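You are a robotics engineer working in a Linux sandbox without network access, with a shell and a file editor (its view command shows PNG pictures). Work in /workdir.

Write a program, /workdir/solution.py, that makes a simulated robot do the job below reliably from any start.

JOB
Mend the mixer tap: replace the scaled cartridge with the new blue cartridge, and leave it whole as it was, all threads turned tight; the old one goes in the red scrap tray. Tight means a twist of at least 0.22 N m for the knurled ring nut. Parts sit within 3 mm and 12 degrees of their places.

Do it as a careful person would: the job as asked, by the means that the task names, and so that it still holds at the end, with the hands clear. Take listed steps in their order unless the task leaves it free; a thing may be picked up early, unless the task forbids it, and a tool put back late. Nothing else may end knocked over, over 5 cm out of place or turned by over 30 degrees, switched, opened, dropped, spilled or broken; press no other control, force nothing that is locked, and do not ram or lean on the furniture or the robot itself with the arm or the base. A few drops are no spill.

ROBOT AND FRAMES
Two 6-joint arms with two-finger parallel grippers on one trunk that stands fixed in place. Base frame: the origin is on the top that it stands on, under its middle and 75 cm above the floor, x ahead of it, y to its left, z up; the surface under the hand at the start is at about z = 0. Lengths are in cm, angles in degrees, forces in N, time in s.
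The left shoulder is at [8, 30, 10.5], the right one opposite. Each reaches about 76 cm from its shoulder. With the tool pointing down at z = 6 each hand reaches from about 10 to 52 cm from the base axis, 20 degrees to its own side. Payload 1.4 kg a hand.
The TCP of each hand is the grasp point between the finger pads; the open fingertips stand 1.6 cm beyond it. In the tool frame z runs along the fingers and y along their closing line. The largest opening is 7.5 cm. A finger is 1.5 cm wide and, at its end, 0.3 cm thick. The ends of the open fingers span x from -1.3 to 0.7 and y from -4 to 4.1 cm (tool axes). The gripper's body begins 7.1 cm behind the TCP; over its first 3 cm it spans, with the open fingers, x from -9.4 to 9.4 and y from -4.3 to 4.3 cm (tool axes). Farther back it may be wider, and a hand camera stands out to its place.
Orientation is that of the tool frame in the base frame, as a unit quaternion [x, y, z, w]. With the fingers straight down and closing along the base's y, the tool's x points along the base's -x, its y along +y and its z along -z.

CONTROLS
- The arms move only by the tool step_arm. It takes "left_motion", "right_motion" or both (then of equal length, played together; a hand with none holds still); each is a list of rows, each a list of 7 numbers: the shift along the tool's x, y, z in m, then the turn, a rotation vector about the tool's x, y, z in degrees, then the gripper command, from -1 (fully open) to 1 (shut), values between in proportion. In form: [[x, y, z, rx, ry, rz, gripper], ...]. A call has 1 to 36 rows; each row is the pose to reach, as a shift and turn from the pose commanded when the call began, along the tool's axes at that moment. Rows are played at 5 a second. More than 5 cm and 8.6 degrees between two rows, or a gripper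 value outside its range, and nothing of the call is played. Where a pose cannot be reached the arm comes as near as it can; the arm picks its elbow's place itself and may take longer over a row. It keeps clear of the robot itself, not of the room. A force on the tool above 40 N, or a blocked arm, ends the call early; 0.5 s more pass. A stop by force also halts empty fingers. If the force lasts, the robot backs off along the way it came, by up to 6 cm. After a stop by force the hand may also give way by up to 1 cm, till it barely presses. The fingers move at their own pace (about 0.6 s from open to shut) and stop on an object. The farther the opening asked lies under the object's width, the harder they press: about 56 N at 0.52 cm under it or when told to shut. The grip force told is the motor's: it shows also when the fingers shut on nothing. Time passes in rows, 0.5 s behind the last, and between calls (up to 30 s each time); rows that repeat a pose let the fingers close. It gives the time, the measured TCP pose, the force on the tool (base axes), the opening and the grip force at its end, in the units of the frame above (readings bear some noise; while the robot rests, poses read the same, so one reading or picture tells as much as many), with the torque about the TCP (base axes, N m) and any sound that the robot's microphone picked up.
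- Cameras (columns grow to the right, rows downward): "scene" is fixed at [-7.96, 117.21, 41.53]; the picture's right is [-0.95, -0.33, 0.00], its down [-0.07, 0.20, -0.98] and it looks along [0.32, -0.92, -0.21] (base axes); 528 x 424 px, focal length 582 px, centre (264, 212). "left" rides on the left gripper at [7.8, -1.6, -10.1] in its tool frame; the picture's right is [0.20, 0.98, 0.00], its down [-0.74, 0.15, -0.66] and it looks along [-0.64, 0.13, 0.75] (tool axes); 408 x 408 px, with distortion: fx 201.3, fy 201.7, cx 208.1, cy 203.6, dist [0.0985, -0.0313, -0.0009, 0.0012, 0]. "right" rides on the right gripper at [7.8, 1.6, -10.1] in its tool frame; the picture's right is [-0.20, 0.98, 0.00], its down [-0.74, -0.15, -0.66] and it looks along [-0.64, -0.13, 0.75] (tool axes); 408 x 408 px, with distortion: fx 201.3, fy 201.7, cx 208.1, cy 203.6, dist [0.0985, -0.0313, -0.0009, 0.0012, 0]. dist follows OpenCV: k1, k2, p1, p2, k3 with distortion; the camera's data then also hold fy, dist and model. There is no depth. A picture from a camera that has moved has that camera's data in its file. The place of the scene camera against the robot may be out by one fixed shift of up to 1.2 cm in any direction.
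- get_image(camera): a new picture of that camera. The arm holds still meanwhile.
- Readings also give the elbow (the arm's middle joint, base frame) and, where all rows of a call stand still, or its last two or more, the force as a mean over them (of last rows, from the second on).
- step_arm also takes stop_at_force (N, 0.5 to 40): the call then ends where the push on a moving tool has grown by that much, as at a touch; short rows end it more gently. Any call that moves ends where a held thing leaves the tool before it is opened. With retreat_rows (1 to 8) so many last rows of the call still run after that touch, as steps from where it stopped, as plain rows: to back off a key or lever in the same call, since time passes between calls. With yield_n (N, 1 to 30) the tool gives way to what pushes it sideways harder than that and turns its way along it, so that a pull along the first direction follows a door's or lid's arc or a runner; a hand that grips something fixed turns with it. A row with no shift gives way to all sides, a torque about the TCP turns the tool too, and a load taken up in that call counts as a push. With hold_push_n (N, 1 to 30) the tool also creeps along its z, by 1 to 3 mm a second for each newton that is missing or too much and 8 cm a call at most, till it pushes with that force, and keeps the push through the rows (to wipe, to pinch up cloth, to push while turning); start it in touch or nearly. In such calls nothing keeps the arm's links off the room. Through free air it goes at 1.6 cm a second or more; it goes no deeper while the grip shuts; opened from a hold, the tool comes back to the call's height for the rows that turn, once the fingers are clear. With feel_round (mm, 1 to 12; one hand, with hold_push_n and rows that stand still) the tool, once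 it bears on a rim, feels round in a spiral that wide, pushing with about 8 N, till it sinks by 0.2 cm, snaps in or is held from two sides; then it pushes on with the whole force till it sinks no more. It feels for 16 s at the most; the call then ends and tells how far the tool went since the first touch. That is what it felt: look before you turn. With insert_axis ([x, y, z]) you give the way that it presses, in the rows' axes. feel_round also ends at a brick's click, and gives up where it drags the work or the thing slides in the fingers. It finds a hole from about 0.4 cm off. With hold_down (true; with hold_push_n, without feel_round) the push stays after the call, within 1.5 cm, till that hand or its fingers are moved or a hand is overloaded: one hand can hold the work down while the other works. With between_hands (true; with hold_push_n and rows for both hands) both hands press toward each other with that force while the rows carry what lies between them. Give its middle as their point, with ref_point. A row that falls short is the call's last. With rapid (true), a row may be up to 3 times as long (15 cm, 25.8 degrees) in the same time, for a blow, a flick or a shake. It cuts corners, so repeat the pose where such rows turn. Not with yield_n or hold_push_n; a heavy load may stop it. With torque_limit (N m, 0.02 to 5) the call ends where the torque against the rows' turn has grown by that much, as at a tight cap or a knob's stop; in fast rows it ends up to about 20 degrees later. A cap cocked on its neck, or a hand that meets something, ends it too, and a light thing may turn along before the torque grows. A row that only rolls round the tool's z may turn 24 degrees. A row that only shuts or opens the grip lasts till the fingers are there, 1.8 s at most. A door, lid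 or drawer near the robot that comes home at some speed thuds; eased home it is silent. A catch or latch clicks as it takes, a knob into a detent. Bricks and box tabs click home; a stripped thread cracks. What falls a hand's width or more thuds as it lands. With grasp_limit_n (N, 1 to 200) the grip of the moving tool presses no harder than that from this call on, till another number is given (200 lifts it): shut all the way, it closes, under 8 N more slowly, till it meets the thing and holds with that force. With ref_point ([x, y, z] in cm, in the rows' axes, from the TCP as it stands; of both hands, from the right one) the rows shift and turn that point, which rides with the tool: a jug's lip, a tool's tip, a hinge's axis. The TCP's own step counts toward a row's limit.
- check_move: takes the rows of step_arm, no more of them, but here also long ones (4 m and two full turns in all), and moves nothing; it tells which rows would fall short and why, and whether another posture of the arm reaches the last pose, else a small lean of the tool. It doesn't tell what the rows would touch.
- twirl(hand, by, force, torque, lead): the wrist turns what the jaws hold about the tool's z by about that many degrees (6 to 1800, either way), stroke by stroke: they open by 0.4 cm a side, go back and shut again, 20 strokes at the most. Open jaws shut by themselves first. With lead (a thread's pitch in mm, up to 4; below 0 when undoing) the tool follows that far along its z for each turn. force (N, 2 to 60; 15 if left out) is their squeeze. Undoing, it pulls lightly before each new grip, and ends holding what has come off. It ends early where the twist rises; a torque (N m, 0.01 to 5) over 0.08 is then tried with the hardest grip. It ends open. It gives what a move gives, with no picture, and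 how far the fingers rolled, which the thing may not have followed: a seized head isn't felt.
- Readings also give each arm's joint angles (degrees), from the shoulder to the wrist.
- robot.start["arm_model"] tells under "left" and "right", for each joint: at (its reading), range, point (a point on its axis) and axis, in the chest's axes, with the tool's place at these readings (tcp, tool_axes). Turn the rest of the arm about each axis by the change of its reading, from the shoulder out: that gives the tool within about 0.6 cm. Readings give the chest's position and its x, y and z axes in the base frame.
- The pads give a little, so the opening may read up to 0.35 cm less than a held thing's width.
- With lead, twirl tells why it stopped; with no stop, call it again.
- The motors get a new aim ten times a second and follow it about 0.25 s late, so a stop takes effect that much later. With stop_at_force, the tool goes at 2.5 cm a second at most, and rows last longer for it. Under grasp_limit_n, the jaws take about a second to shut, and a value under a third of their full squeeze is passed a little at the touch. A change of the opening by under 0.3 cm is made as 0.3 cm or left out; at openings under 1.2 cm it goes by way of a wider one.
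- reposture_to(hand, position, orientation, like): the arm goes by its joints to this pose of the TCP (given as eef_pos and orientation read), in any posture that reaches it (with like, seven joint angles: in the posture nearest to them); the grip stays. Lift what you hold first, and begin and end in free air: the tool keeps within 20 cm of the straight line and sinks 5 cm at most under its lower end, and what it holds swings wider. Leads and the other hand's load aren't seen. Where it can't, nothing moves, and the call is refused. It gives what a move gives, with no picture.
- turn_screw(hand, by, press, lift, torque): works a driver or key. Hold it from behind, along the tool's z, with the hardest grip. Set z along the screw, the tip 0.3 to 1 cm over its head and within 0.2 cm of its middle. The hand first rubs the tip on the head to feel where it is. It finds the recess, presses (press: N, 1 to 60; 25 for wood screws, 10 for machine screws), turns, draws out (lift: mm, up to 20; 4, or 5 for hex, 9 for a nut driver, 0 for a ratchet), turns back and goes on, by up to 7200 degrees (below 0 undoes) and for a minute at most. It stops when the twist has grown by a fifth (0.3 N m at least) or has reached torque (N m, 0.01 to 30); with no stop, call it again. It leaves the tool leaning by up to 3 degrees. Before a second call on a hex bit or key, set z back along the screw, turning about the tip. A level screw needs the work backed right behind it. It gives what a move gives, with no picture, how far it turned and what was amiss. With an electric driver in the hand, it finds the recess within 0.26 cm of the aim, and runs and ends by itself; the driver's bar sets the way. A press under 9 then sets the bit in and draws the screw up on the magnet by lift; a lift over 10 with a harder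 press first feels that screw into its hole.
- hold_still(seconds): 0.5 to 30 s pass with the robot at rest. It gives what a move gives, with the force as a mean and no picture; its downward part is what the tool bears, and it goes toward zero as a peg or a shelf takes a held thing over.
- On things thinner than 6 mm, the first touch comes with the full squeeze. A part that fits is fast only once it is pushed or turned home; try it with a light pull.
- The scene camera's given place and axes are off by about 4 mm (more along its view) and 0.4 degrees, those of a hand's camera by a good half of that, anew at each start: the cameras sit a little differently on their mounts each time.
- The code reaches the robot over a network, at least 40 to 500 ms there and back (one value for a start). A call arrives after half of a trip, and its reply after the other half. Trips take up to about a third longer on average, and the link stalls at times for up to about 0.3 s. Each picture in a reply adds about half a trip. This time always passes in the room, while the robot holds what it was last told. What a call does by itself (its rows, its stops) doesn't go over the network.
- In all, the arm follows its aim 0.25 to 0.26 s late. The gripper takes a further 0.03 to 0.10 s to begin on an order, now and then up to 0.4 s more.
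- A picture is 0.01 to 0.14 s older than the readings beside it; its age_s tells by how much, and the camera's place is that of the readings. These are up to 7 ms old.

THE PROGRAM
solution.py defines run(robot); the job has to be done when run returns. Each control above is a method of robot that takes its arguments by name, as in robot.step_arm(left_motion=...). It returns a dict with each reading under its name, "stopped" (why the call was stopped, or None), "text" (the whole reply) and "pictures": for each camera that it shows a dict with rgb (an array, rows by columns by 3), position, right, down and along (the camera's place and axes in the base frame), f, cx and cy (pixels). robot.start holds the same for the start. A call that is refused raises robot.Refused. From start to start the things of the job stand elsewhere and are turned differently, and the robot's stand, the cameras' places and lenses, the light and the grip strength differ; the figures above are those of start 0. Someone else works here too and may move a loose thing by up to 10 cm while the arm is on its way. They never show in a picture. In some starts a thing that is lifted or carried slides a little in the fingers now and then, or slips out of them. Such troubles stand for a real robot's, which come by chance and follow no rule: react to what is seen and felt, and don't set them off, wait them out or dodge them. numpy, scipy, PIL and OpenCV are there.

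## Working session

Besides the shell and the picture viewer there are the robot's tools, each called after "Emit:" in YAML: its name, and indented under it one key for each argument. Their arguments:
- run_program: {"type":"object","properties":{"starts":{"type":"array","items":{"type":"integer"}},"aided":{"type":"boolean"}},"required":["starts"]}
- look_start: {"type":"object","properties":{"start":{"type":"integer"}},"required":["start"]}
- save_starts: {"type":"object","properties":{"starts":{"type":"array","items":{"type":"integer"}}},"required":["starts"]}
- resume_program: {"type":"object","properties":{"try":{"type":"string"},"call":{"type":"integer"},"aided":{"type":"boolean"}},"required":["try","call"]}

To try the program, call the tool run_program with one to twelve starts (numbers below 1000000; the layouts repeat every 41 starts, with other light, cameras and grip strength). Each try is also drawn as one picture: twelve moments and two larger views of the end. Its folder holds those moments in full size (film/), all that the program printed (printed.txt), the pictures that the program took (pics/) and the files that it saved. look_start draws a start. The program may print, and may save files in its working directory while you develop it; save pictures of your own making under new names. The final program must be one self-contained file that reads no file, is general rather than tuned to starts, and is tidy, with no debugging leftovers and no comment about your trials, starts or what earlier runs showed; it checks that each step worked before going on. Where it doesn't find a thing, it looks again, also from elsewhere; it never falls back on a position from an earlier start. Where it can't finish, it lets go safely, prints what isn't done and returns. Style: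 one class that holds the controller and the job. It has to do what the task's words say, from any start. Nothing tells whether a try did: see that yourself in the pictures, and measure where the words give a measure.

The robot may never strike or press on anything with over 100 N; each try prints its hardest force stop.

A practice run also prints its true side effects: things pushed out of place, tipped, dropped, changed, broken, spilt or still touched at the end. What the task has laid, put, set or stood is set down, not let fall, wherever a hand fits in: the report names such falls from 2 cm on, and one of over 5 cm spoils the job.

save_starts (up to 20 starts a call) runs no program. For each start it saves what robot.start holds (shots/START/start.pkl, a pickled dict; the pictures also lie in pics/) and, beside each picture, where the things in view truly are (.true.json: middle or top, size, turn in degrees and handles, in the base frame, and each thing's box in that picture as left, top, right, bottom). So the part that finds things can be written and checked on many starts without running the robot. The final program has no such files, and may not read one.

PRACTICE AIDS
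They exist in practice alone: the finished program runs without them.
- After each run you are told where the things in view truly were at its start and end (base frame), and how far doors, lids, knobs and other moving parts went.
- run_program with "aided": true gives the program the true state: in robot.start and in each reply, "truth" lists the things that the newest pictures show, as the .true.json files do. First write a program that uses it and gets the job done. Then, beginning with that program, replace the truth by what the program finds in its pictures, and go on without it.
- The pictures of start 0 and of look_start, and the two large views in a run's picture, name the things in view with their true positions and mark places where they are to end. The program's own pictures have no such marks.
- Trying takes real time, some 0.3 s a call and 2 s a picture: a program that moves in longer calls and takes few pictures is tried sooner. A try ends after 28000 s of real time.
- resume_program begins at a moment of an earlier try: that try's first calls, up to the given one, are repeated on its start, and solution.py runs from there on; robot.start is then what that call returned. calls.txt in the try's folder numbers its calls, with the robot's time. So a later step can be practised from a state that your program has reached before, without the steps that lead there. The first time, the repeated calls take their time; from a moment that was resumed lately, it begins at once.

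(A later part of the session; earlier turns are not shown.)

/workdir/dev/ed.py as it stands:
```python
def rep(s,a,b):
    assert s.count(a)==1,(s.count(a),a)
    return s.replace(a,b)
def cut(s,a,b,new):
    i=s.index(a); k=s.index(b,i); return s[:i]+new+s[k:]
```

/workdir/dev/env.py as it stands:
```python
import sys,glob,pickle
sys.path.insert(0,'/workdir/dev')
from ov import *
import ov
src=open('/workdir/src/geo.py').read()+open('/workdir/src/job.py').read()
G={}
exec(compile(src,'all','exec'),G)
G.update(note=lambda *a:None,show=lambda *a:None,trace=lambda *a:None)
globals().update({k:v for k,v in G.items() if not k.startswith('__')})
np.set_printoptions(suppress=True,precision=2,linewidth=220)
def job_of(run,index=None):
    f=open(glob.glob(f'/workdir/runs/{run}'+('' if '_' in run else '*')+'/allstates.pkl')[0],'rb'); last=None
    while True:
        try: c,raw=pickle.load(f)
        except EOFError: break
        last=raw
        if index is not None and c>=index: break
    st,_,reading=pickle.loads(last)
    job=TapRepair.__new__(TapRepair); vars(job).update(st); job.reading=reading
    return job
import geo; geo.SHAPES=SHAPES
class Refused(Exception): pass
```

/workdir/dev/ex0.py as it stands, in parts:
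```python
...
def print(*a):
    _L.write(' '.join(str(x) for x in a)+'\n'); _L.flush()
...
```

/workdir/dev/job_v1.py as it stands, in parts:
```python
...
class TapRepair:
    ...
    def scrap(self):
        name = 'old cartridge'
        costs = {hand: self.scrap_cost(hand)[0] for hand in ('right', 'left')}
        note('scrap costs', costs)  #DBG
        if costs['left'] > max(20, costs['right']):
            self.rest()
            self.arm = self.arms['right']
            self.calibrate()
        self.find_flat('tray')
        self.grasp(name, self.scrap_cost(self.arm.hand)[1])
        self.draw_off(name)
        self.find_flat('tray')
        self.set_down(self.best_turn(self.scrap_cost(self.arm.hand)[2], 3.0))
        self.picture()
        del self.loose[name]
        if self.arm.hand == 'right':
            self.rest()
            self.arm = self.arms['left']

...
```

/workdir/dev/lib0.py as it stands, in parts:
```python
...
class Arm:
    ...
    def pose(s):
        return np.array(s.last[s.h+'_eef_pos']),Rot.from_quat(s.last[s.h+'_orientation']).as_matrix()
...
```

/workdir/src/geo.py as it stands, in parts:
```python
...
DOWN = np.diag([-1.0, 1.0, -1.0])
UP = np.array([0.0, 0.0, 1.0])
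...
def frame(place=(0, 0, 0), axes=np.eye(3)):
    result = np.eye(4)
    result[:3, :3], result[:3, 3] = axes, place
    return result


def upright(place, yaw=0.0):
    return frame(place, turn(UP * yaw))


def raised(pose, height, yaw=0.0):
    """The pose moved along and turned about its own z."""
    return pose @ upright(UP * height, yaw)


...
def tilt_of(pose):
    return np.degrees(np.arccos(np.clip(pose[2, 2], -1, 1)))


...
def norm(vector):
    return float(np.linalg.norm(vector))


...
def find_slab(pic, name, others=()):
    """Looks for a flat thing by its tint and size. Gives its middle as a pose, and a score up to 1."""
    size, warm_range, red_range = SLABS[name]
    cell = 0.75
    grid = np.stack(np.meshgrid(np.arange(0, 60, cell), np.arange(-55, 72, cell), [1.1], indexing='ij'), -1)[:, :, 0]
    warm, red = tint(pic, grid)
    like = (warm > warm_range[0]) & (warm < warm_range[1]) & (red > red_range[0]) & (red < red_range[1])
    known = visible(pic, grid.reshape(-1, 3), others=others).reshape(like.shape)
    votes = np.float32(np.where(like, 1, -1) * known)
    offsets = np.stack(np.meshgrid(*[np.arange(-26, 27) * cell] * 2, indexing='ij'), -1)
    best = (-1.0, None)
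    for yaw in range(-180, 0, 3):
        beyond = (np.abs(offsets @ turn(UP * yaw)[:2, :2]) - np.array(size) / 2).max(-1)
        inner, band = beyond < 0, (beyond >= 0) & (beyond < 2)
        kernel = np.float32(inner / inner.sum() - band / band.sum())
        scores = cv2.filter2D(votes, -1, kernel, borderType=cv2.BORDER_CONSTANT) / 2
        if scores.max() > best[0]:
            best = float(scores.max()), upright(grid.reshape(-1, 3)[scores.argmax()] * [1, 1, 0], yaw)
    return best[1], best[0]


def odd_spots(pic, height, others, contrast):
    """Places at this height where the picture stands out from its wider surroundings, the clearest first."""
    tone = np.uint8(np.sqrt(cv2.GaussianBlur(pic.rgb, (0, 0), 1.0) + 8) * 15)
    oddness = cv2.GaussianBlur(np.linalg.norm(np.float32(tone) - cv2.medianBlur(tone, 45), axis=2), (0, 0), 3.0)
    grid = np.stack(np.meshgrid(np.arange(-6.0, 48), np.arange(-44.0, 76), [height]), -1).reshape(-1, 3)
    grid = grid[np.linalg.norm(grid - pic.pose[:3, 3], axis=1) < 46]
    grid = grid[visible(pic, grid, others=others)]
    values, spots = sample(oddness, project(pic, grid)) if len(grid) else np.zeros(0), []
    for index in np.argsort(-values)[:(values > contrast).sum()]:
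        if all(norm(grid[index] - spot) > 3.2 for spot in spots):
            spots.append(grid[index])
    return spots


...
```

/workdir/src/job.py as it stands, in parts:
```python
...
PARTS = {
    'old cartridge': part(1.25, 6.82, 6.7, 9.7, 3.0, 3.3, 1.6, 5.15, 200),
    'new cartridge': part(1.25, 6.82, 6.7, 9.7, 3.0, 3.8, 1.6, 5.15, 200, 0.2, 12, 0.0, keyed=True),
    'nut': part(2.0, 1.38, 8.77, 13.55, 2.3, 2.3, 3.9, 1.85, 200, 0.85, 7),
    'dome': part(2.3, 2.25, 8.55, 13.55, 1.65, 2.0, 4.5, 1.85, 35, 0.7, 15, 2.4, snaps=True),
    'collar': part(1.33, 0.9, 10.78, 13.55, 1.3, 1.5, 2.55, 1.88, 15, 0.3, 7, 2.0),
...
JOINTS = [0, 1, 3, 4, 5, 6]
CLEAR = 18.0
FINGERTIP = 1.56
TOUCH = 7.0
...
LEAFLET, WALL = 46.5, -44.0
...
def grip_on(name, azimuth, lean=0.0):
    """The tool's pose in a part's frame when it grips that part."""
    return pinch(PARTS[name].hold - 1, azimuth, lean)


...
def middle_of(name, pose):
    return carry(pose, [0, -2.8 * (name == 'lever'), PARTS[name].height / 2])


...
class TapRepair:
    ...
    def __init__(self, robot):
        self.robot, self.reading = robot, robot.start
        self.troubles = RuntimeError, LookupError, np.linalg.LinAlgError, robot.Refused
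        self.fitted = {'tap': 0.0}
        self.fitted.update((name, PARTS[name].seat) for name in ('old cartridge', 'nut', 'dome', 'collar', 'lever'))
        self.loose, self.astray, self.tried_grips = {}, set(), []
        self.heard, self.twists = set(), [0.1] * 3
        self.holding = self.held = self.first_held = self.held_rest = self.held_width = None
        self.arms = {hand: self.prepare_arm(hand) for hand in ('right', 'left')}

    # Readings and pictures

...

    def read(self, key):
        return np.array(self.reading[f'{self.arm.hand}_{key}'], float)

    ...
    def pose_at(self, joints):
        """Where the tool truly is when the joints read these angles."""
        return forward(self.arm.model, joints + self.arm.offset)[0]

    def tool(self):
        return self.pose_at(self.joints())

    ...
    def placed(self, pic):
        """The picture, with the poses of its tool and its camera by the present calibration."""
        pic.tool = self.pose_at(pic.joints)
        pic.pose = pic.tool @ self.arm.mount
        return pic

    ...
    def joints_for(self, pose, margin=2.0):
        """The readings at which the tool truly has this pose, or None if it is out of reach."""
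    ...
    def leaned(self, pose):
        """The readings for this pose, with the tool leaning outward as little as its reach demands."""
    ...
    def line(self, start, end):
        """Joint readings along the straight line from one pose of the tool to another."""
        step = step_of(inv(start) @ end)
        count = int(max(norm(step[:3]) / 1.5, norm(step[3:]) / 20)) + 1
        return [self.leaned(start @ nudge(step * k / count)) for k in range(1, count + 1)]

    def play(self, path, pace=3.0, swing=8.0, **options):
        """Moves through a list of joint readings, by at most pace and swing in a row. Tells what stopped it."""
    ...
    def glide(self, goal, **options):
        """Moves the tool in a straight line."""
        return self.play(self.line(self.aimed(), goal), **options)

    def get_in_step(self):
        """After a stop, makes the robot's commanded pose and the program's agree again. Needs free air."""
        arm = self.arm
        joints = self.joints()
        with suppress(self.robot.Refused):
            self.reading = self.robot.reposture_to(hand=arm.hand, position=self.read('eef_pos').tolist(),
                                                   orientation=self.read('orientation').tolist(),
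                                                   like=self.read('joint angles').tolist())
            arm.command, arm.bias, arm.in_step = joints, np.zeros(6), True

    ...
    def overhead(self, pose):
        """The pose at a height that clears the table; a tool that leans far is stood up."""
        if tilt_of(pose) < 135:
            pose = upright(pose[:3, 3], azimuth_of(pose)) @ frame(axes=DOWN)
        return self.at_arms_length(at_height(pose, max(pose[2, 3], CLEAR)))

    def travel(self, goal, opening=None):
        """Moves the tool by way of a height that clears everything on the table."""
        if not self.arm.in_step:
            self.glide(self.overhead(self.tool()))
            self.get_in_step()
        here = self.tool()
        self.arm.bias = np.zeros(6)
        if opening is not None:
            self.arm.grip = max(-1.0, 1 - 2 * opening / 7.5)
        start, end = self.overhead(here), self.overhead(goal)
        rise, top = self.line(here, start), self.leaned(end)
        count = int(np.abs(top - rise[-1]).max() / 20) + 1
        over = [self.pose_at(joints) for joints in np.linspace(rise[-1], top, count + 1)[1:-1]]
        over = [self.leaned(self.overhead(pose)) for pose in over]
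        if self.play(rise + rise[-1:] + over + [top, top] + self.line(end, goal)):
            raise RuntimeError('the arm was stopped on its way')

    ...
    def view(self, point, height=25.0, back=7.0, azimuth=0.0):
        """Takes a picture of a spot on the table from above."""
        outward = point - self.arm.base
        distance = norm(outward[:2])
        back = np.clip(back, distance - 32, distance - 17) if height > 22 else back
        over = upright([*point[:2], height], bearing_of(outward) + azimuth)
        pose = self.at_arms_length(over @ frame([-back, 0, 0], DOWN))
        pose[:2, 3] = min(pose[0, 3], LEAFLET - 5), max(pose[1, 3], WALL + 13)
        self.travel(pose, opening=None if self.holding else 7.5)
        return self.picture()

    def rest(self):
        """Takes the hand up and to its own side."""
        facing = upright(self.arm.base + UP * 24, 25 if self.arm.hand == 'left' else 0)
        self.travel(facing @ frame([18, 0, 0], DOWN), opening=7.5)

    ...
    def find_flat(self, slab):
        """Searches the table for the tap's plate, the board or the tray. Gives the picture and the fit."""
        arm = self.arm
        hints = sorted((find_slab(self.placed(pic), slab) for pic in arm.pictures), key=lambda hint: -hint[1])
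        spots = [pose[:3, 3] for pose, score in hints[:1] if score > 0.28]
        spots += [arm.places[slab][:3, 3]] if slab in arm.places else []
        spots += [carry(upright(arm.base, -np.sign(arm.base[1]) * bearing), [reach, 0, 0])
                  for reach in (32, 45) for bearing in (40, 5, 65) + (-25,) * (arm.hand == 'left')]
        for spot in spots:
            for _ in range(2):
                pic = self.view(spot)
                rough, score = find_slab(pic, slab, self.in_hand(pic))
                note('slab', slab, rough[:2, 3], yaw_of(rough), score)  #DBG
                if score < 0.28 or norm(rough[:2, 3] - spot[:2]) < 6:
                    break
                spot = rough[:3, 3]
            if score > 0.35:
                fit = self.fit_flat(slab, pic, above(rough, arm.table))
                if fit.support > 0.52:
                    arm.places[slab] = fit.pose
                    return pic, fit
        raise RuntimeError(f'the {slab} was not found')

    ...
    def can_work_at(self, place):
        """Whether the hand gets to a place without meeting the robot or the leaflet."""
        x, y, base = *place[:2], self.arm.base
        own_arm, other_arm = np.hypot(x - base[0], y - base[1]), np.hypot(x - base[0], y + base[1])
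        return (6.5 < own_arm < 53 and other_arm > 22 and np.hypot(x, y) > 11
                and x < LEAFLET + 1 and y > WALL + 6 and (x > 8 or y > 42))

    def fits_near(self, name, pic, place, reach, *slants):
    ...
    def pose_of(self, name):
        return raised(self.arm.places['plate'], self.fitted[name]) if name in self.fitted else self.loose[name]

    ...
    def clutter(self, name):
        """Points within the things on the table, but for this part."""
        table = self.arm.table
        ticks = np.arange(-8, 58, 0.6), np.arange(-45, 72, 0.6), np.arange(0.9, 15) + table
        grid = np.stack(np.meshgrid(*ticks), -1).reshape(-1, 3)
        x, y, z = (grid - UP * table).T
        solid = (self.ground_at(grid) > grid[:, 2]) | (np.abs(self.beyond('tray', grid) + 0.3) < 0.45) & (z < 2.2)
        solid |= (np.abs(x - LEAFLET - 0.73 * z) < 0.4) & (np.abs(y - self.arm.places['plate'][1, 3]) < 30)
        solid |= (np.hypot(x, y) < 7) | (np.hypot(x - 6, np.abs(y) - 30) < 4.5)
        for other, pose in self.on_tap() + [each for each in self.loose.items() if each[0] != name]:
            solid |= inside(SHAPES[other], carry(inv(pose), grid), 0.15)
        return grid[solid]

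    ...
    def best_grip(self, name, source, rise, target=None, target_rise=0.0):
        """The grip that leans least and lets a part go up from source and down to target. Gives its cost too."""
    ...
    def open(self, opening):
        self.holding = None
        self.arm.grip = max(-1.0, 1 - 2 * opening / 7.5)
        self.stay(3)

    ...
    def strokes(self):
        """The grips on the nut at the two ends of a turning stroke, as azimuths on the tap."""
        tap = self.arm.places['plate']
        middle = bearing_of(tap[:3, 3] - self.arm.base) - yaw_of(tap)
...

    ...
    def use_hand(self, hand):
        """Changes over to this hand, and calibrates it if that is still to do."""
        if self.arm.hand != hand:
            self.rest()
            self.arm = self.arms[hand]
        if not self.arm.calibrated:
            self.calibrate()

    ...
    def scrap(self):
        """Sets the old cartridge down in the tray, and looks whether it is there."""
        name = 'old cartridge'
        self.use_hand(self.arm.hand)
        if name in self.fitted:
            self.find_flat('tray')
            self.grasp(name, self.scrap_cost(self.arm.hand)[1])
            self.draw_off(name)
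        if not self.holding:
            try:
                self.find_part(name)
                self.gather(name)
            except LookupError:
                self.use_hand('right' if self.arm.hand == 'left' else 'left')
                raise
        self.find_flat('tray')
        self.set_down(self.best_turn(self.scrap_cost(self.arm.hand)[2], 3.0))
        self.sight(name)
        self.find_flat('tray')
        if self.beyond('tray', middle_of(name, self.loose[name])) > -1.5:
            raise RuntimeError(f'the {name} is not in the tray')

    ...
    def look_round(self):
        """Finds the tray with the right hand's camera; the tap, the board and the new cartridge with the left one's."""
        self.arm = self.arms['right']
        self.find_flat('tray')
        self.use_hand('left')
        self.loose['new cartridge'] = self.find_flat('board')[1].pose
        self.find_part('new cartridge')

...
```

View /tmp/a.png

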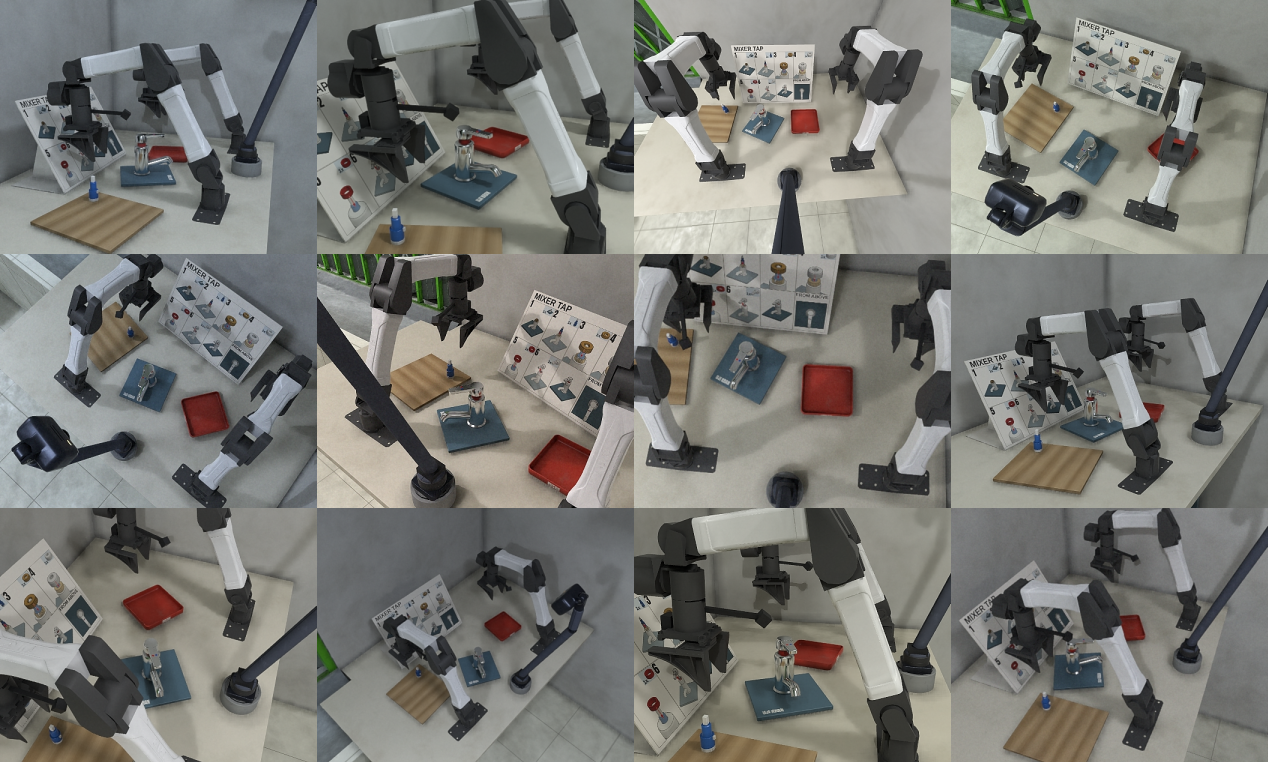

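```bash
cd /workdir && cp src/job.py dev/job_v9.py && cp src/geo.py dev/geo_v9.py && python3 - <<'E'
import sys; sys.path.insert(0,'dev')
from ed import *
g=open('src/geo.py').read()
g=rep(g,"np.arange(0, 60, cell)","np.arange(0, 53, cell)")
g=rep(g,"np.arange(-6.0, 48)","np.arange(-6.0, 56)")
open('src/geo.py','w').write(g)
s=open('src/job.py').read()
s=rep(s,"CLEAR = 18.0\n","PARKING = np.array([0.0, 0.0, -50.0, 0.0, 0.0, 0.0])\nCLEAR = 18.0\n")
s=rep(s,"for hand in ('right', 'left')}\n\n    # Readings","for hand in ('left', 'right')}\n\n    # Readings")
s=cut(s,"    def travel(self","        here = self.tool()\n",'''    def travel(self, goal, opening=None, slack=3.0):
        """Moves the tool to within slack of goal, by way of a height that clears everything on the table."""
        if not self.arm.in_step:
            self.get_in_step()
''')
s=rep(s,'''        if self.play(rise + rise[-1:] + over + [top, top] + self.line(end, goal)):
''','''        stopped = self.play(rise + rise[-1:] + over + [top, top] + self.line(end, goal))
        if stopped or norm((self.tool() - goal)[:3, 3]) > slack:
''')
s=rep(s,'''        """After a stop, makes the robot's commanded pose and the program's agree again. Needs free air."""
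        arm = self.arm
''','''        """After a stop, takes the hand into free air and makes the robot's commanded pose the program's again."""
        arm = self.arm
        self.glide(self.overhead(self.tool()))
        if 'would meet' in self.reading['text']:
            homeward = (arm.base - self.tool()[:3, 3]) * [1, 1, 0]
            self.glide(self.overhead(frame(8 * homeward / norm(homeward)) @ self.tool()), pace=1.0)
''')
s=rep(s,"self.travel(pose, opening=None if self.holding else 7.5)","self.travel(pose, opening=None if self.holding else 7.5, slack=np.inf)")
s=rep(s,'''        hints = sorted((find_slab(self.placed(pic), slab) for pic in arm.pictures), key=lambda hint: -hint[1])
''','''        pics = [self.placed(pic) for pic in arm.pictures] + self.arms[self.other_hand()].pictures[-1:]
        hints = sorted((find_slab(pic, slab) for pic in pics), key=lambda hint: -hint[1])
''')
s=rep(s,"for reach in (32, 45) for bearing","for reach in (32, 20, 45) for bearing")
s=rep(s,"    def read(self, key):","""    def other_hand(self):
        return 'right' if self.arm.hand == 'left' else 'left'

    def read(self, key):""")
s=rep(s,"self.use_hand('right' if self.arm.hand == 'left' else 'left')","self.use_hand(self.other_hand())")
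s=rep(s,'''        """Changes over to this hand, and calibrates it if that is still to do."""
        if self.arm.hand != hand:
            self.rest()
            self.arm = self.arms[hand]
''','''        """Changes over to this hand, and calibrates it if that is still to do. The idle arm lifts its forearm."""
        if self.arm.hand != hand:
            self.rest()
            self.play([self.arm.command + PARKING])
            self.arm = self.arms[hand]
            if self.tool()[2, 3] > 2 * CLEAR:
                self.play([self.arm.command - PARKING])
''')
s=rep(s,'''        self.arm = self.arms['right']
        self.find_flat('tray')
''','''        if self.arm.hand == 'right':
            self.find_flat('tray')
''')
s=rep(s,'''without meeting the robot or the leaflet."""''','''without meeting the robot or the wall."""''')
s=rep(s,'''        return (6.5 < own_arm < 53 and other_arm > 22 and np.hypot(x, y) > 11
                and x < LEAFLET + 1 and y > WALL + 6 and (x > 8 or y > 42))
''','''        return 6.5 < own_arm < 53 and other_arm > 22 and np.hypot(x, y) > 11 and y > WALL + 6 and (x > 8 or y > 42)
''')
s=rep(s,'''        solid |= (np.abs(x - LEAFLET - 0.73 * z) < 0.4) & (np.abs(y - self.arm.places['plate'][1, 3]) < 30)
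''','''        middle, half = self.arm.places['plate'][1, 3], 30.0
        if name in self.loose and middle_of(name, self.loose[name])[0] > LEAFLET + 1:
            # A part that is seen beyond the leaflet's foot lies beside the leaflet.
            half = max(abs(self.loose[name][1, 3] - middle) - 4, 6)
        solid |= (np.abs(x - LEAFLET - 0.73 * z) < 0.4) & (np.abs(y - middle) < half)
''')
open('src/job.py','w').write(s)
E
cat > /tmp/p.py <<'E'
import sys; sys.path.insert(0,'/workdir/dev')
from env import *
job=job_of('034_start23',30)
for hand in('right','left'):
    job.arm=a=job.arms[hand]
    j=job.leaned(upright(a.base+UP*24,25*(hand=='left'))@frame([18,0,0],DOWN))+PARKING; pose=job.pose_at(j)
    print(hand,pose[:3,3],180-tilt_of(pose),(pose@a.mount)[:3,3])
print('dist: costs old/nut/dome/collar, nut strokes ok; lever costs by yaw')
for x,y in ((20,20),(21.5,19),(21.5,17),(21.5,14.4),(22,10),(20,-6),(28,-6),(38,0),(39,6),(39,20)):
    out=[]
    tap=upright([x,y,0],-90); a.places['plate']=tap
    for n in ('old cartridge','nut','dome','collar'): out.append(job.best_grip(n,job.pose_of(n),PARTS[n].guided)[0])
    ok=all(job.joints_for(raised(job.pose_of('nut'),h)@grip_on('nut',az)) is not None for az in job.strokes() for h in (0,2.3))
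    lv=[]
    for yaw in (-35,-60,-90,-110,-130):
        a.places['plate']=upright([x,y,0],yaw); lv.append(job.best_grip('lever',job.pose_of('lever'),2.3)[0])
    print(x,y,round(norm([x-6,y-30])),np.array(out),ok,np.array(lv))
E
OMP_NUM_THREADS=1 python3 /tmp/p.py; sed -n 48,66p runs/033_start25/calls.txt; cat dev/x4.py
```

```text
right [ 22.78 -30.    48.09] 72.00000019617983 [ 10.63 -28.33  43.5 ]
left [21.67 37.31 47.63] 70.00000041632171 [10.86 30.43 43.75]
dist: costs old/nut/dome/collar, nut strokes ok; lever costs by yaw
20 20 17 [0.39 0.39 0.39 0.39] True [5.21 3.71 2.02 0.94 0.12]
21.5 19 19 [0.41 0.41 0.41 0.41] True [5.29 3.76 2.05 0.95 0.14]
21.5 17 20 [0.16 0.16 0.16 0.16] True [5.63 4.08 2.33 1.22 0.11]
21.5 14.4 22 [0.12 0.12 0.12 0.12] True [6.04 4.45 2.66 1.52 0.4 ]
22 10 26 [0.38 0.38 0.38 0.38] True [6.56 4.92 3.09 1.91 0.76]
20 -6 39 [6.28 2.99 1.16 4.89] True [34.99 20.37 14.43 12.23 10.94]
28 -6 42 [12.02  6.6   5.59  9.02] False [47.92 25.79 17.71 15.51 13.31]
38 0 44 [12. inf  9. 12.] False [38.69 24.73 18.83 16.62 15.32]
39 6 41 [9.46 5.09 4.12 6.45] True [22.91 17.31 14.45 11.05  9.14]
39 20 34 [2.46 0.23 0.23 0.23] True [7.31 5.98 4.14 3.08 4.29]
48 107.8 s reposture_to
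49 110.3 s step_arm
50 110.5 s get_image
51 120.4 s step_arm
52 120.5 s get_image
53 134.9 s step_arm
54 135.1 s get_image
55 140.5 s step_arm
56 140.7 s get_image
57 148.0 s step_arm
58 148.2 s get_image
59 166.4 s step_arm
60 166.6 s get_image
61 178.1 s step_arm
62 178.2 s get_image
63 193.0 s step_arm
64 193.2 s get_image
65 202.6 s step_arm
66 202.8 s get_image

DROPS = {'off': ('lever', 'collar', 'dome', 'nut', 'old cartridge'), 'on': ('new cartridge', 'nut', 'dome', 'collar', 'lever')}
UPTO = 12
def EXTRA(job):
    rng = np.random.default_rng(int(abs(job.reading['left_eef_pos'][2]) * 1000 + abs(job.reading['right_eef_pos'][0]) * 77700) + 1)
    done = getattr(job, 'done', set()); job.done = done
    T = TapRepair
    draw_off, put_on = T.draw_off, T.put_on
    def d(self, name):
        draw_off(self, name)
        if name in DROPS['off'] and ('off', name) not in done:
            done.add(('off', name)); _S.drop = int(rng.integers(0, 24))
    def p(self, name):
        if name in DROPS['on'] and ('on', name) not in done:
            done.add(('on', name)); _S.drop = int(rng.integers(0, 16))
        return put_on(self, name)
    T.draw_off, T.put_on = d, p
    out = []
    for index, (_, step, *names) in enumerate(job.steps()):
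        if index > UPTO: break
        if checkpoint(job, index, step, names): continue
        for attempt in range(6):
            try:
                if attempt: job.back_off()
                step(*names); out.append(f'{index}:{attempt}'); break
            except (RuntimeError, LookupError, job.robot.Refused) as trouble:
                note('TROUBLE', trouble, [f.name for f in traceback.extract_tb(trouble.__traceback__)][1:])
                if 'was not found' in str(trouble) and attempt > 1: out.append(f'{index}:NOTFOUND'); break
        else: out.append(f'{index}:FAIL')
        if out[-1][-1] not in '0123456':
            job.give_up(); break
    print(out)
```

```bash
cd /workdir && ls && ls runs | tail -30 && wc -l src/*.py && cat dev/build.py
```

```text
dev
pics
runs
shots
solution.py
src
start0
030_start135
030_start138
030_start141
030_start142
031_start130
032_start164
032_start166
032_start168
032_start170
032_start171
032_start173
032_start175
032_start177
032_start178
032_start180
032_start181
032_start182
033_start20
033_start21
033_start22
033_start23
033_start24
033_start25
033_start26
033_start27
033_start28
033_start29
034_start22
034_start23
034_start25
  416 src/geo.py
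 1339 src/job.py
 1755 total
"""build.py final | build.py dev [last] | build.py resume RUN INDEX [last] [extra.py]"""
import sys,pickle,base64,zlib,re
src=open('/workdir/src/geo.py').read()+open('/workdir/src/job.py').read()
if sys.argv[1]=='final':
    out=''.join(l for l in src.splitlines(True) if '#DBG' not in l)
else:
    state=None;first=0;calls=0;rest=sys.argv[2:]
    if sys.argv[1]=='resume':
        first=int(rest[1].split('@')[0])
        if '@' in rest[1]:
            f=open(f'/workdir/runs/{rest[0]}/allstates.pkl','rb')
            while True:
                c,raw=pickle.load(f)
                if c==int(rest[1].split('@')[1]): break
        else: raw=open(f'/workdir/runs/{rest[0]}/state{first:02d}.pkl','rb').read()
        calls=pickle.loads(raw)[1]
        state=base64.b64encode(zlib.compress(raw)).decode(); rest=rest[2:]; print('resume at call',calls)
    last=int(rest[0]) if rest else 99
    out=src+f'\nSTATE={state!r}\nFIRST={first}\nLAST={last}\nCALLS0={calls}\nEXTRA=None\n'+open('/workdir/dev/wrap.py').read()
    if len(rest)>1: out+=open(rest[1]).read()
open('/workdir/solution.py','w').write(out)
compile(out,'solution.py','exec')
```

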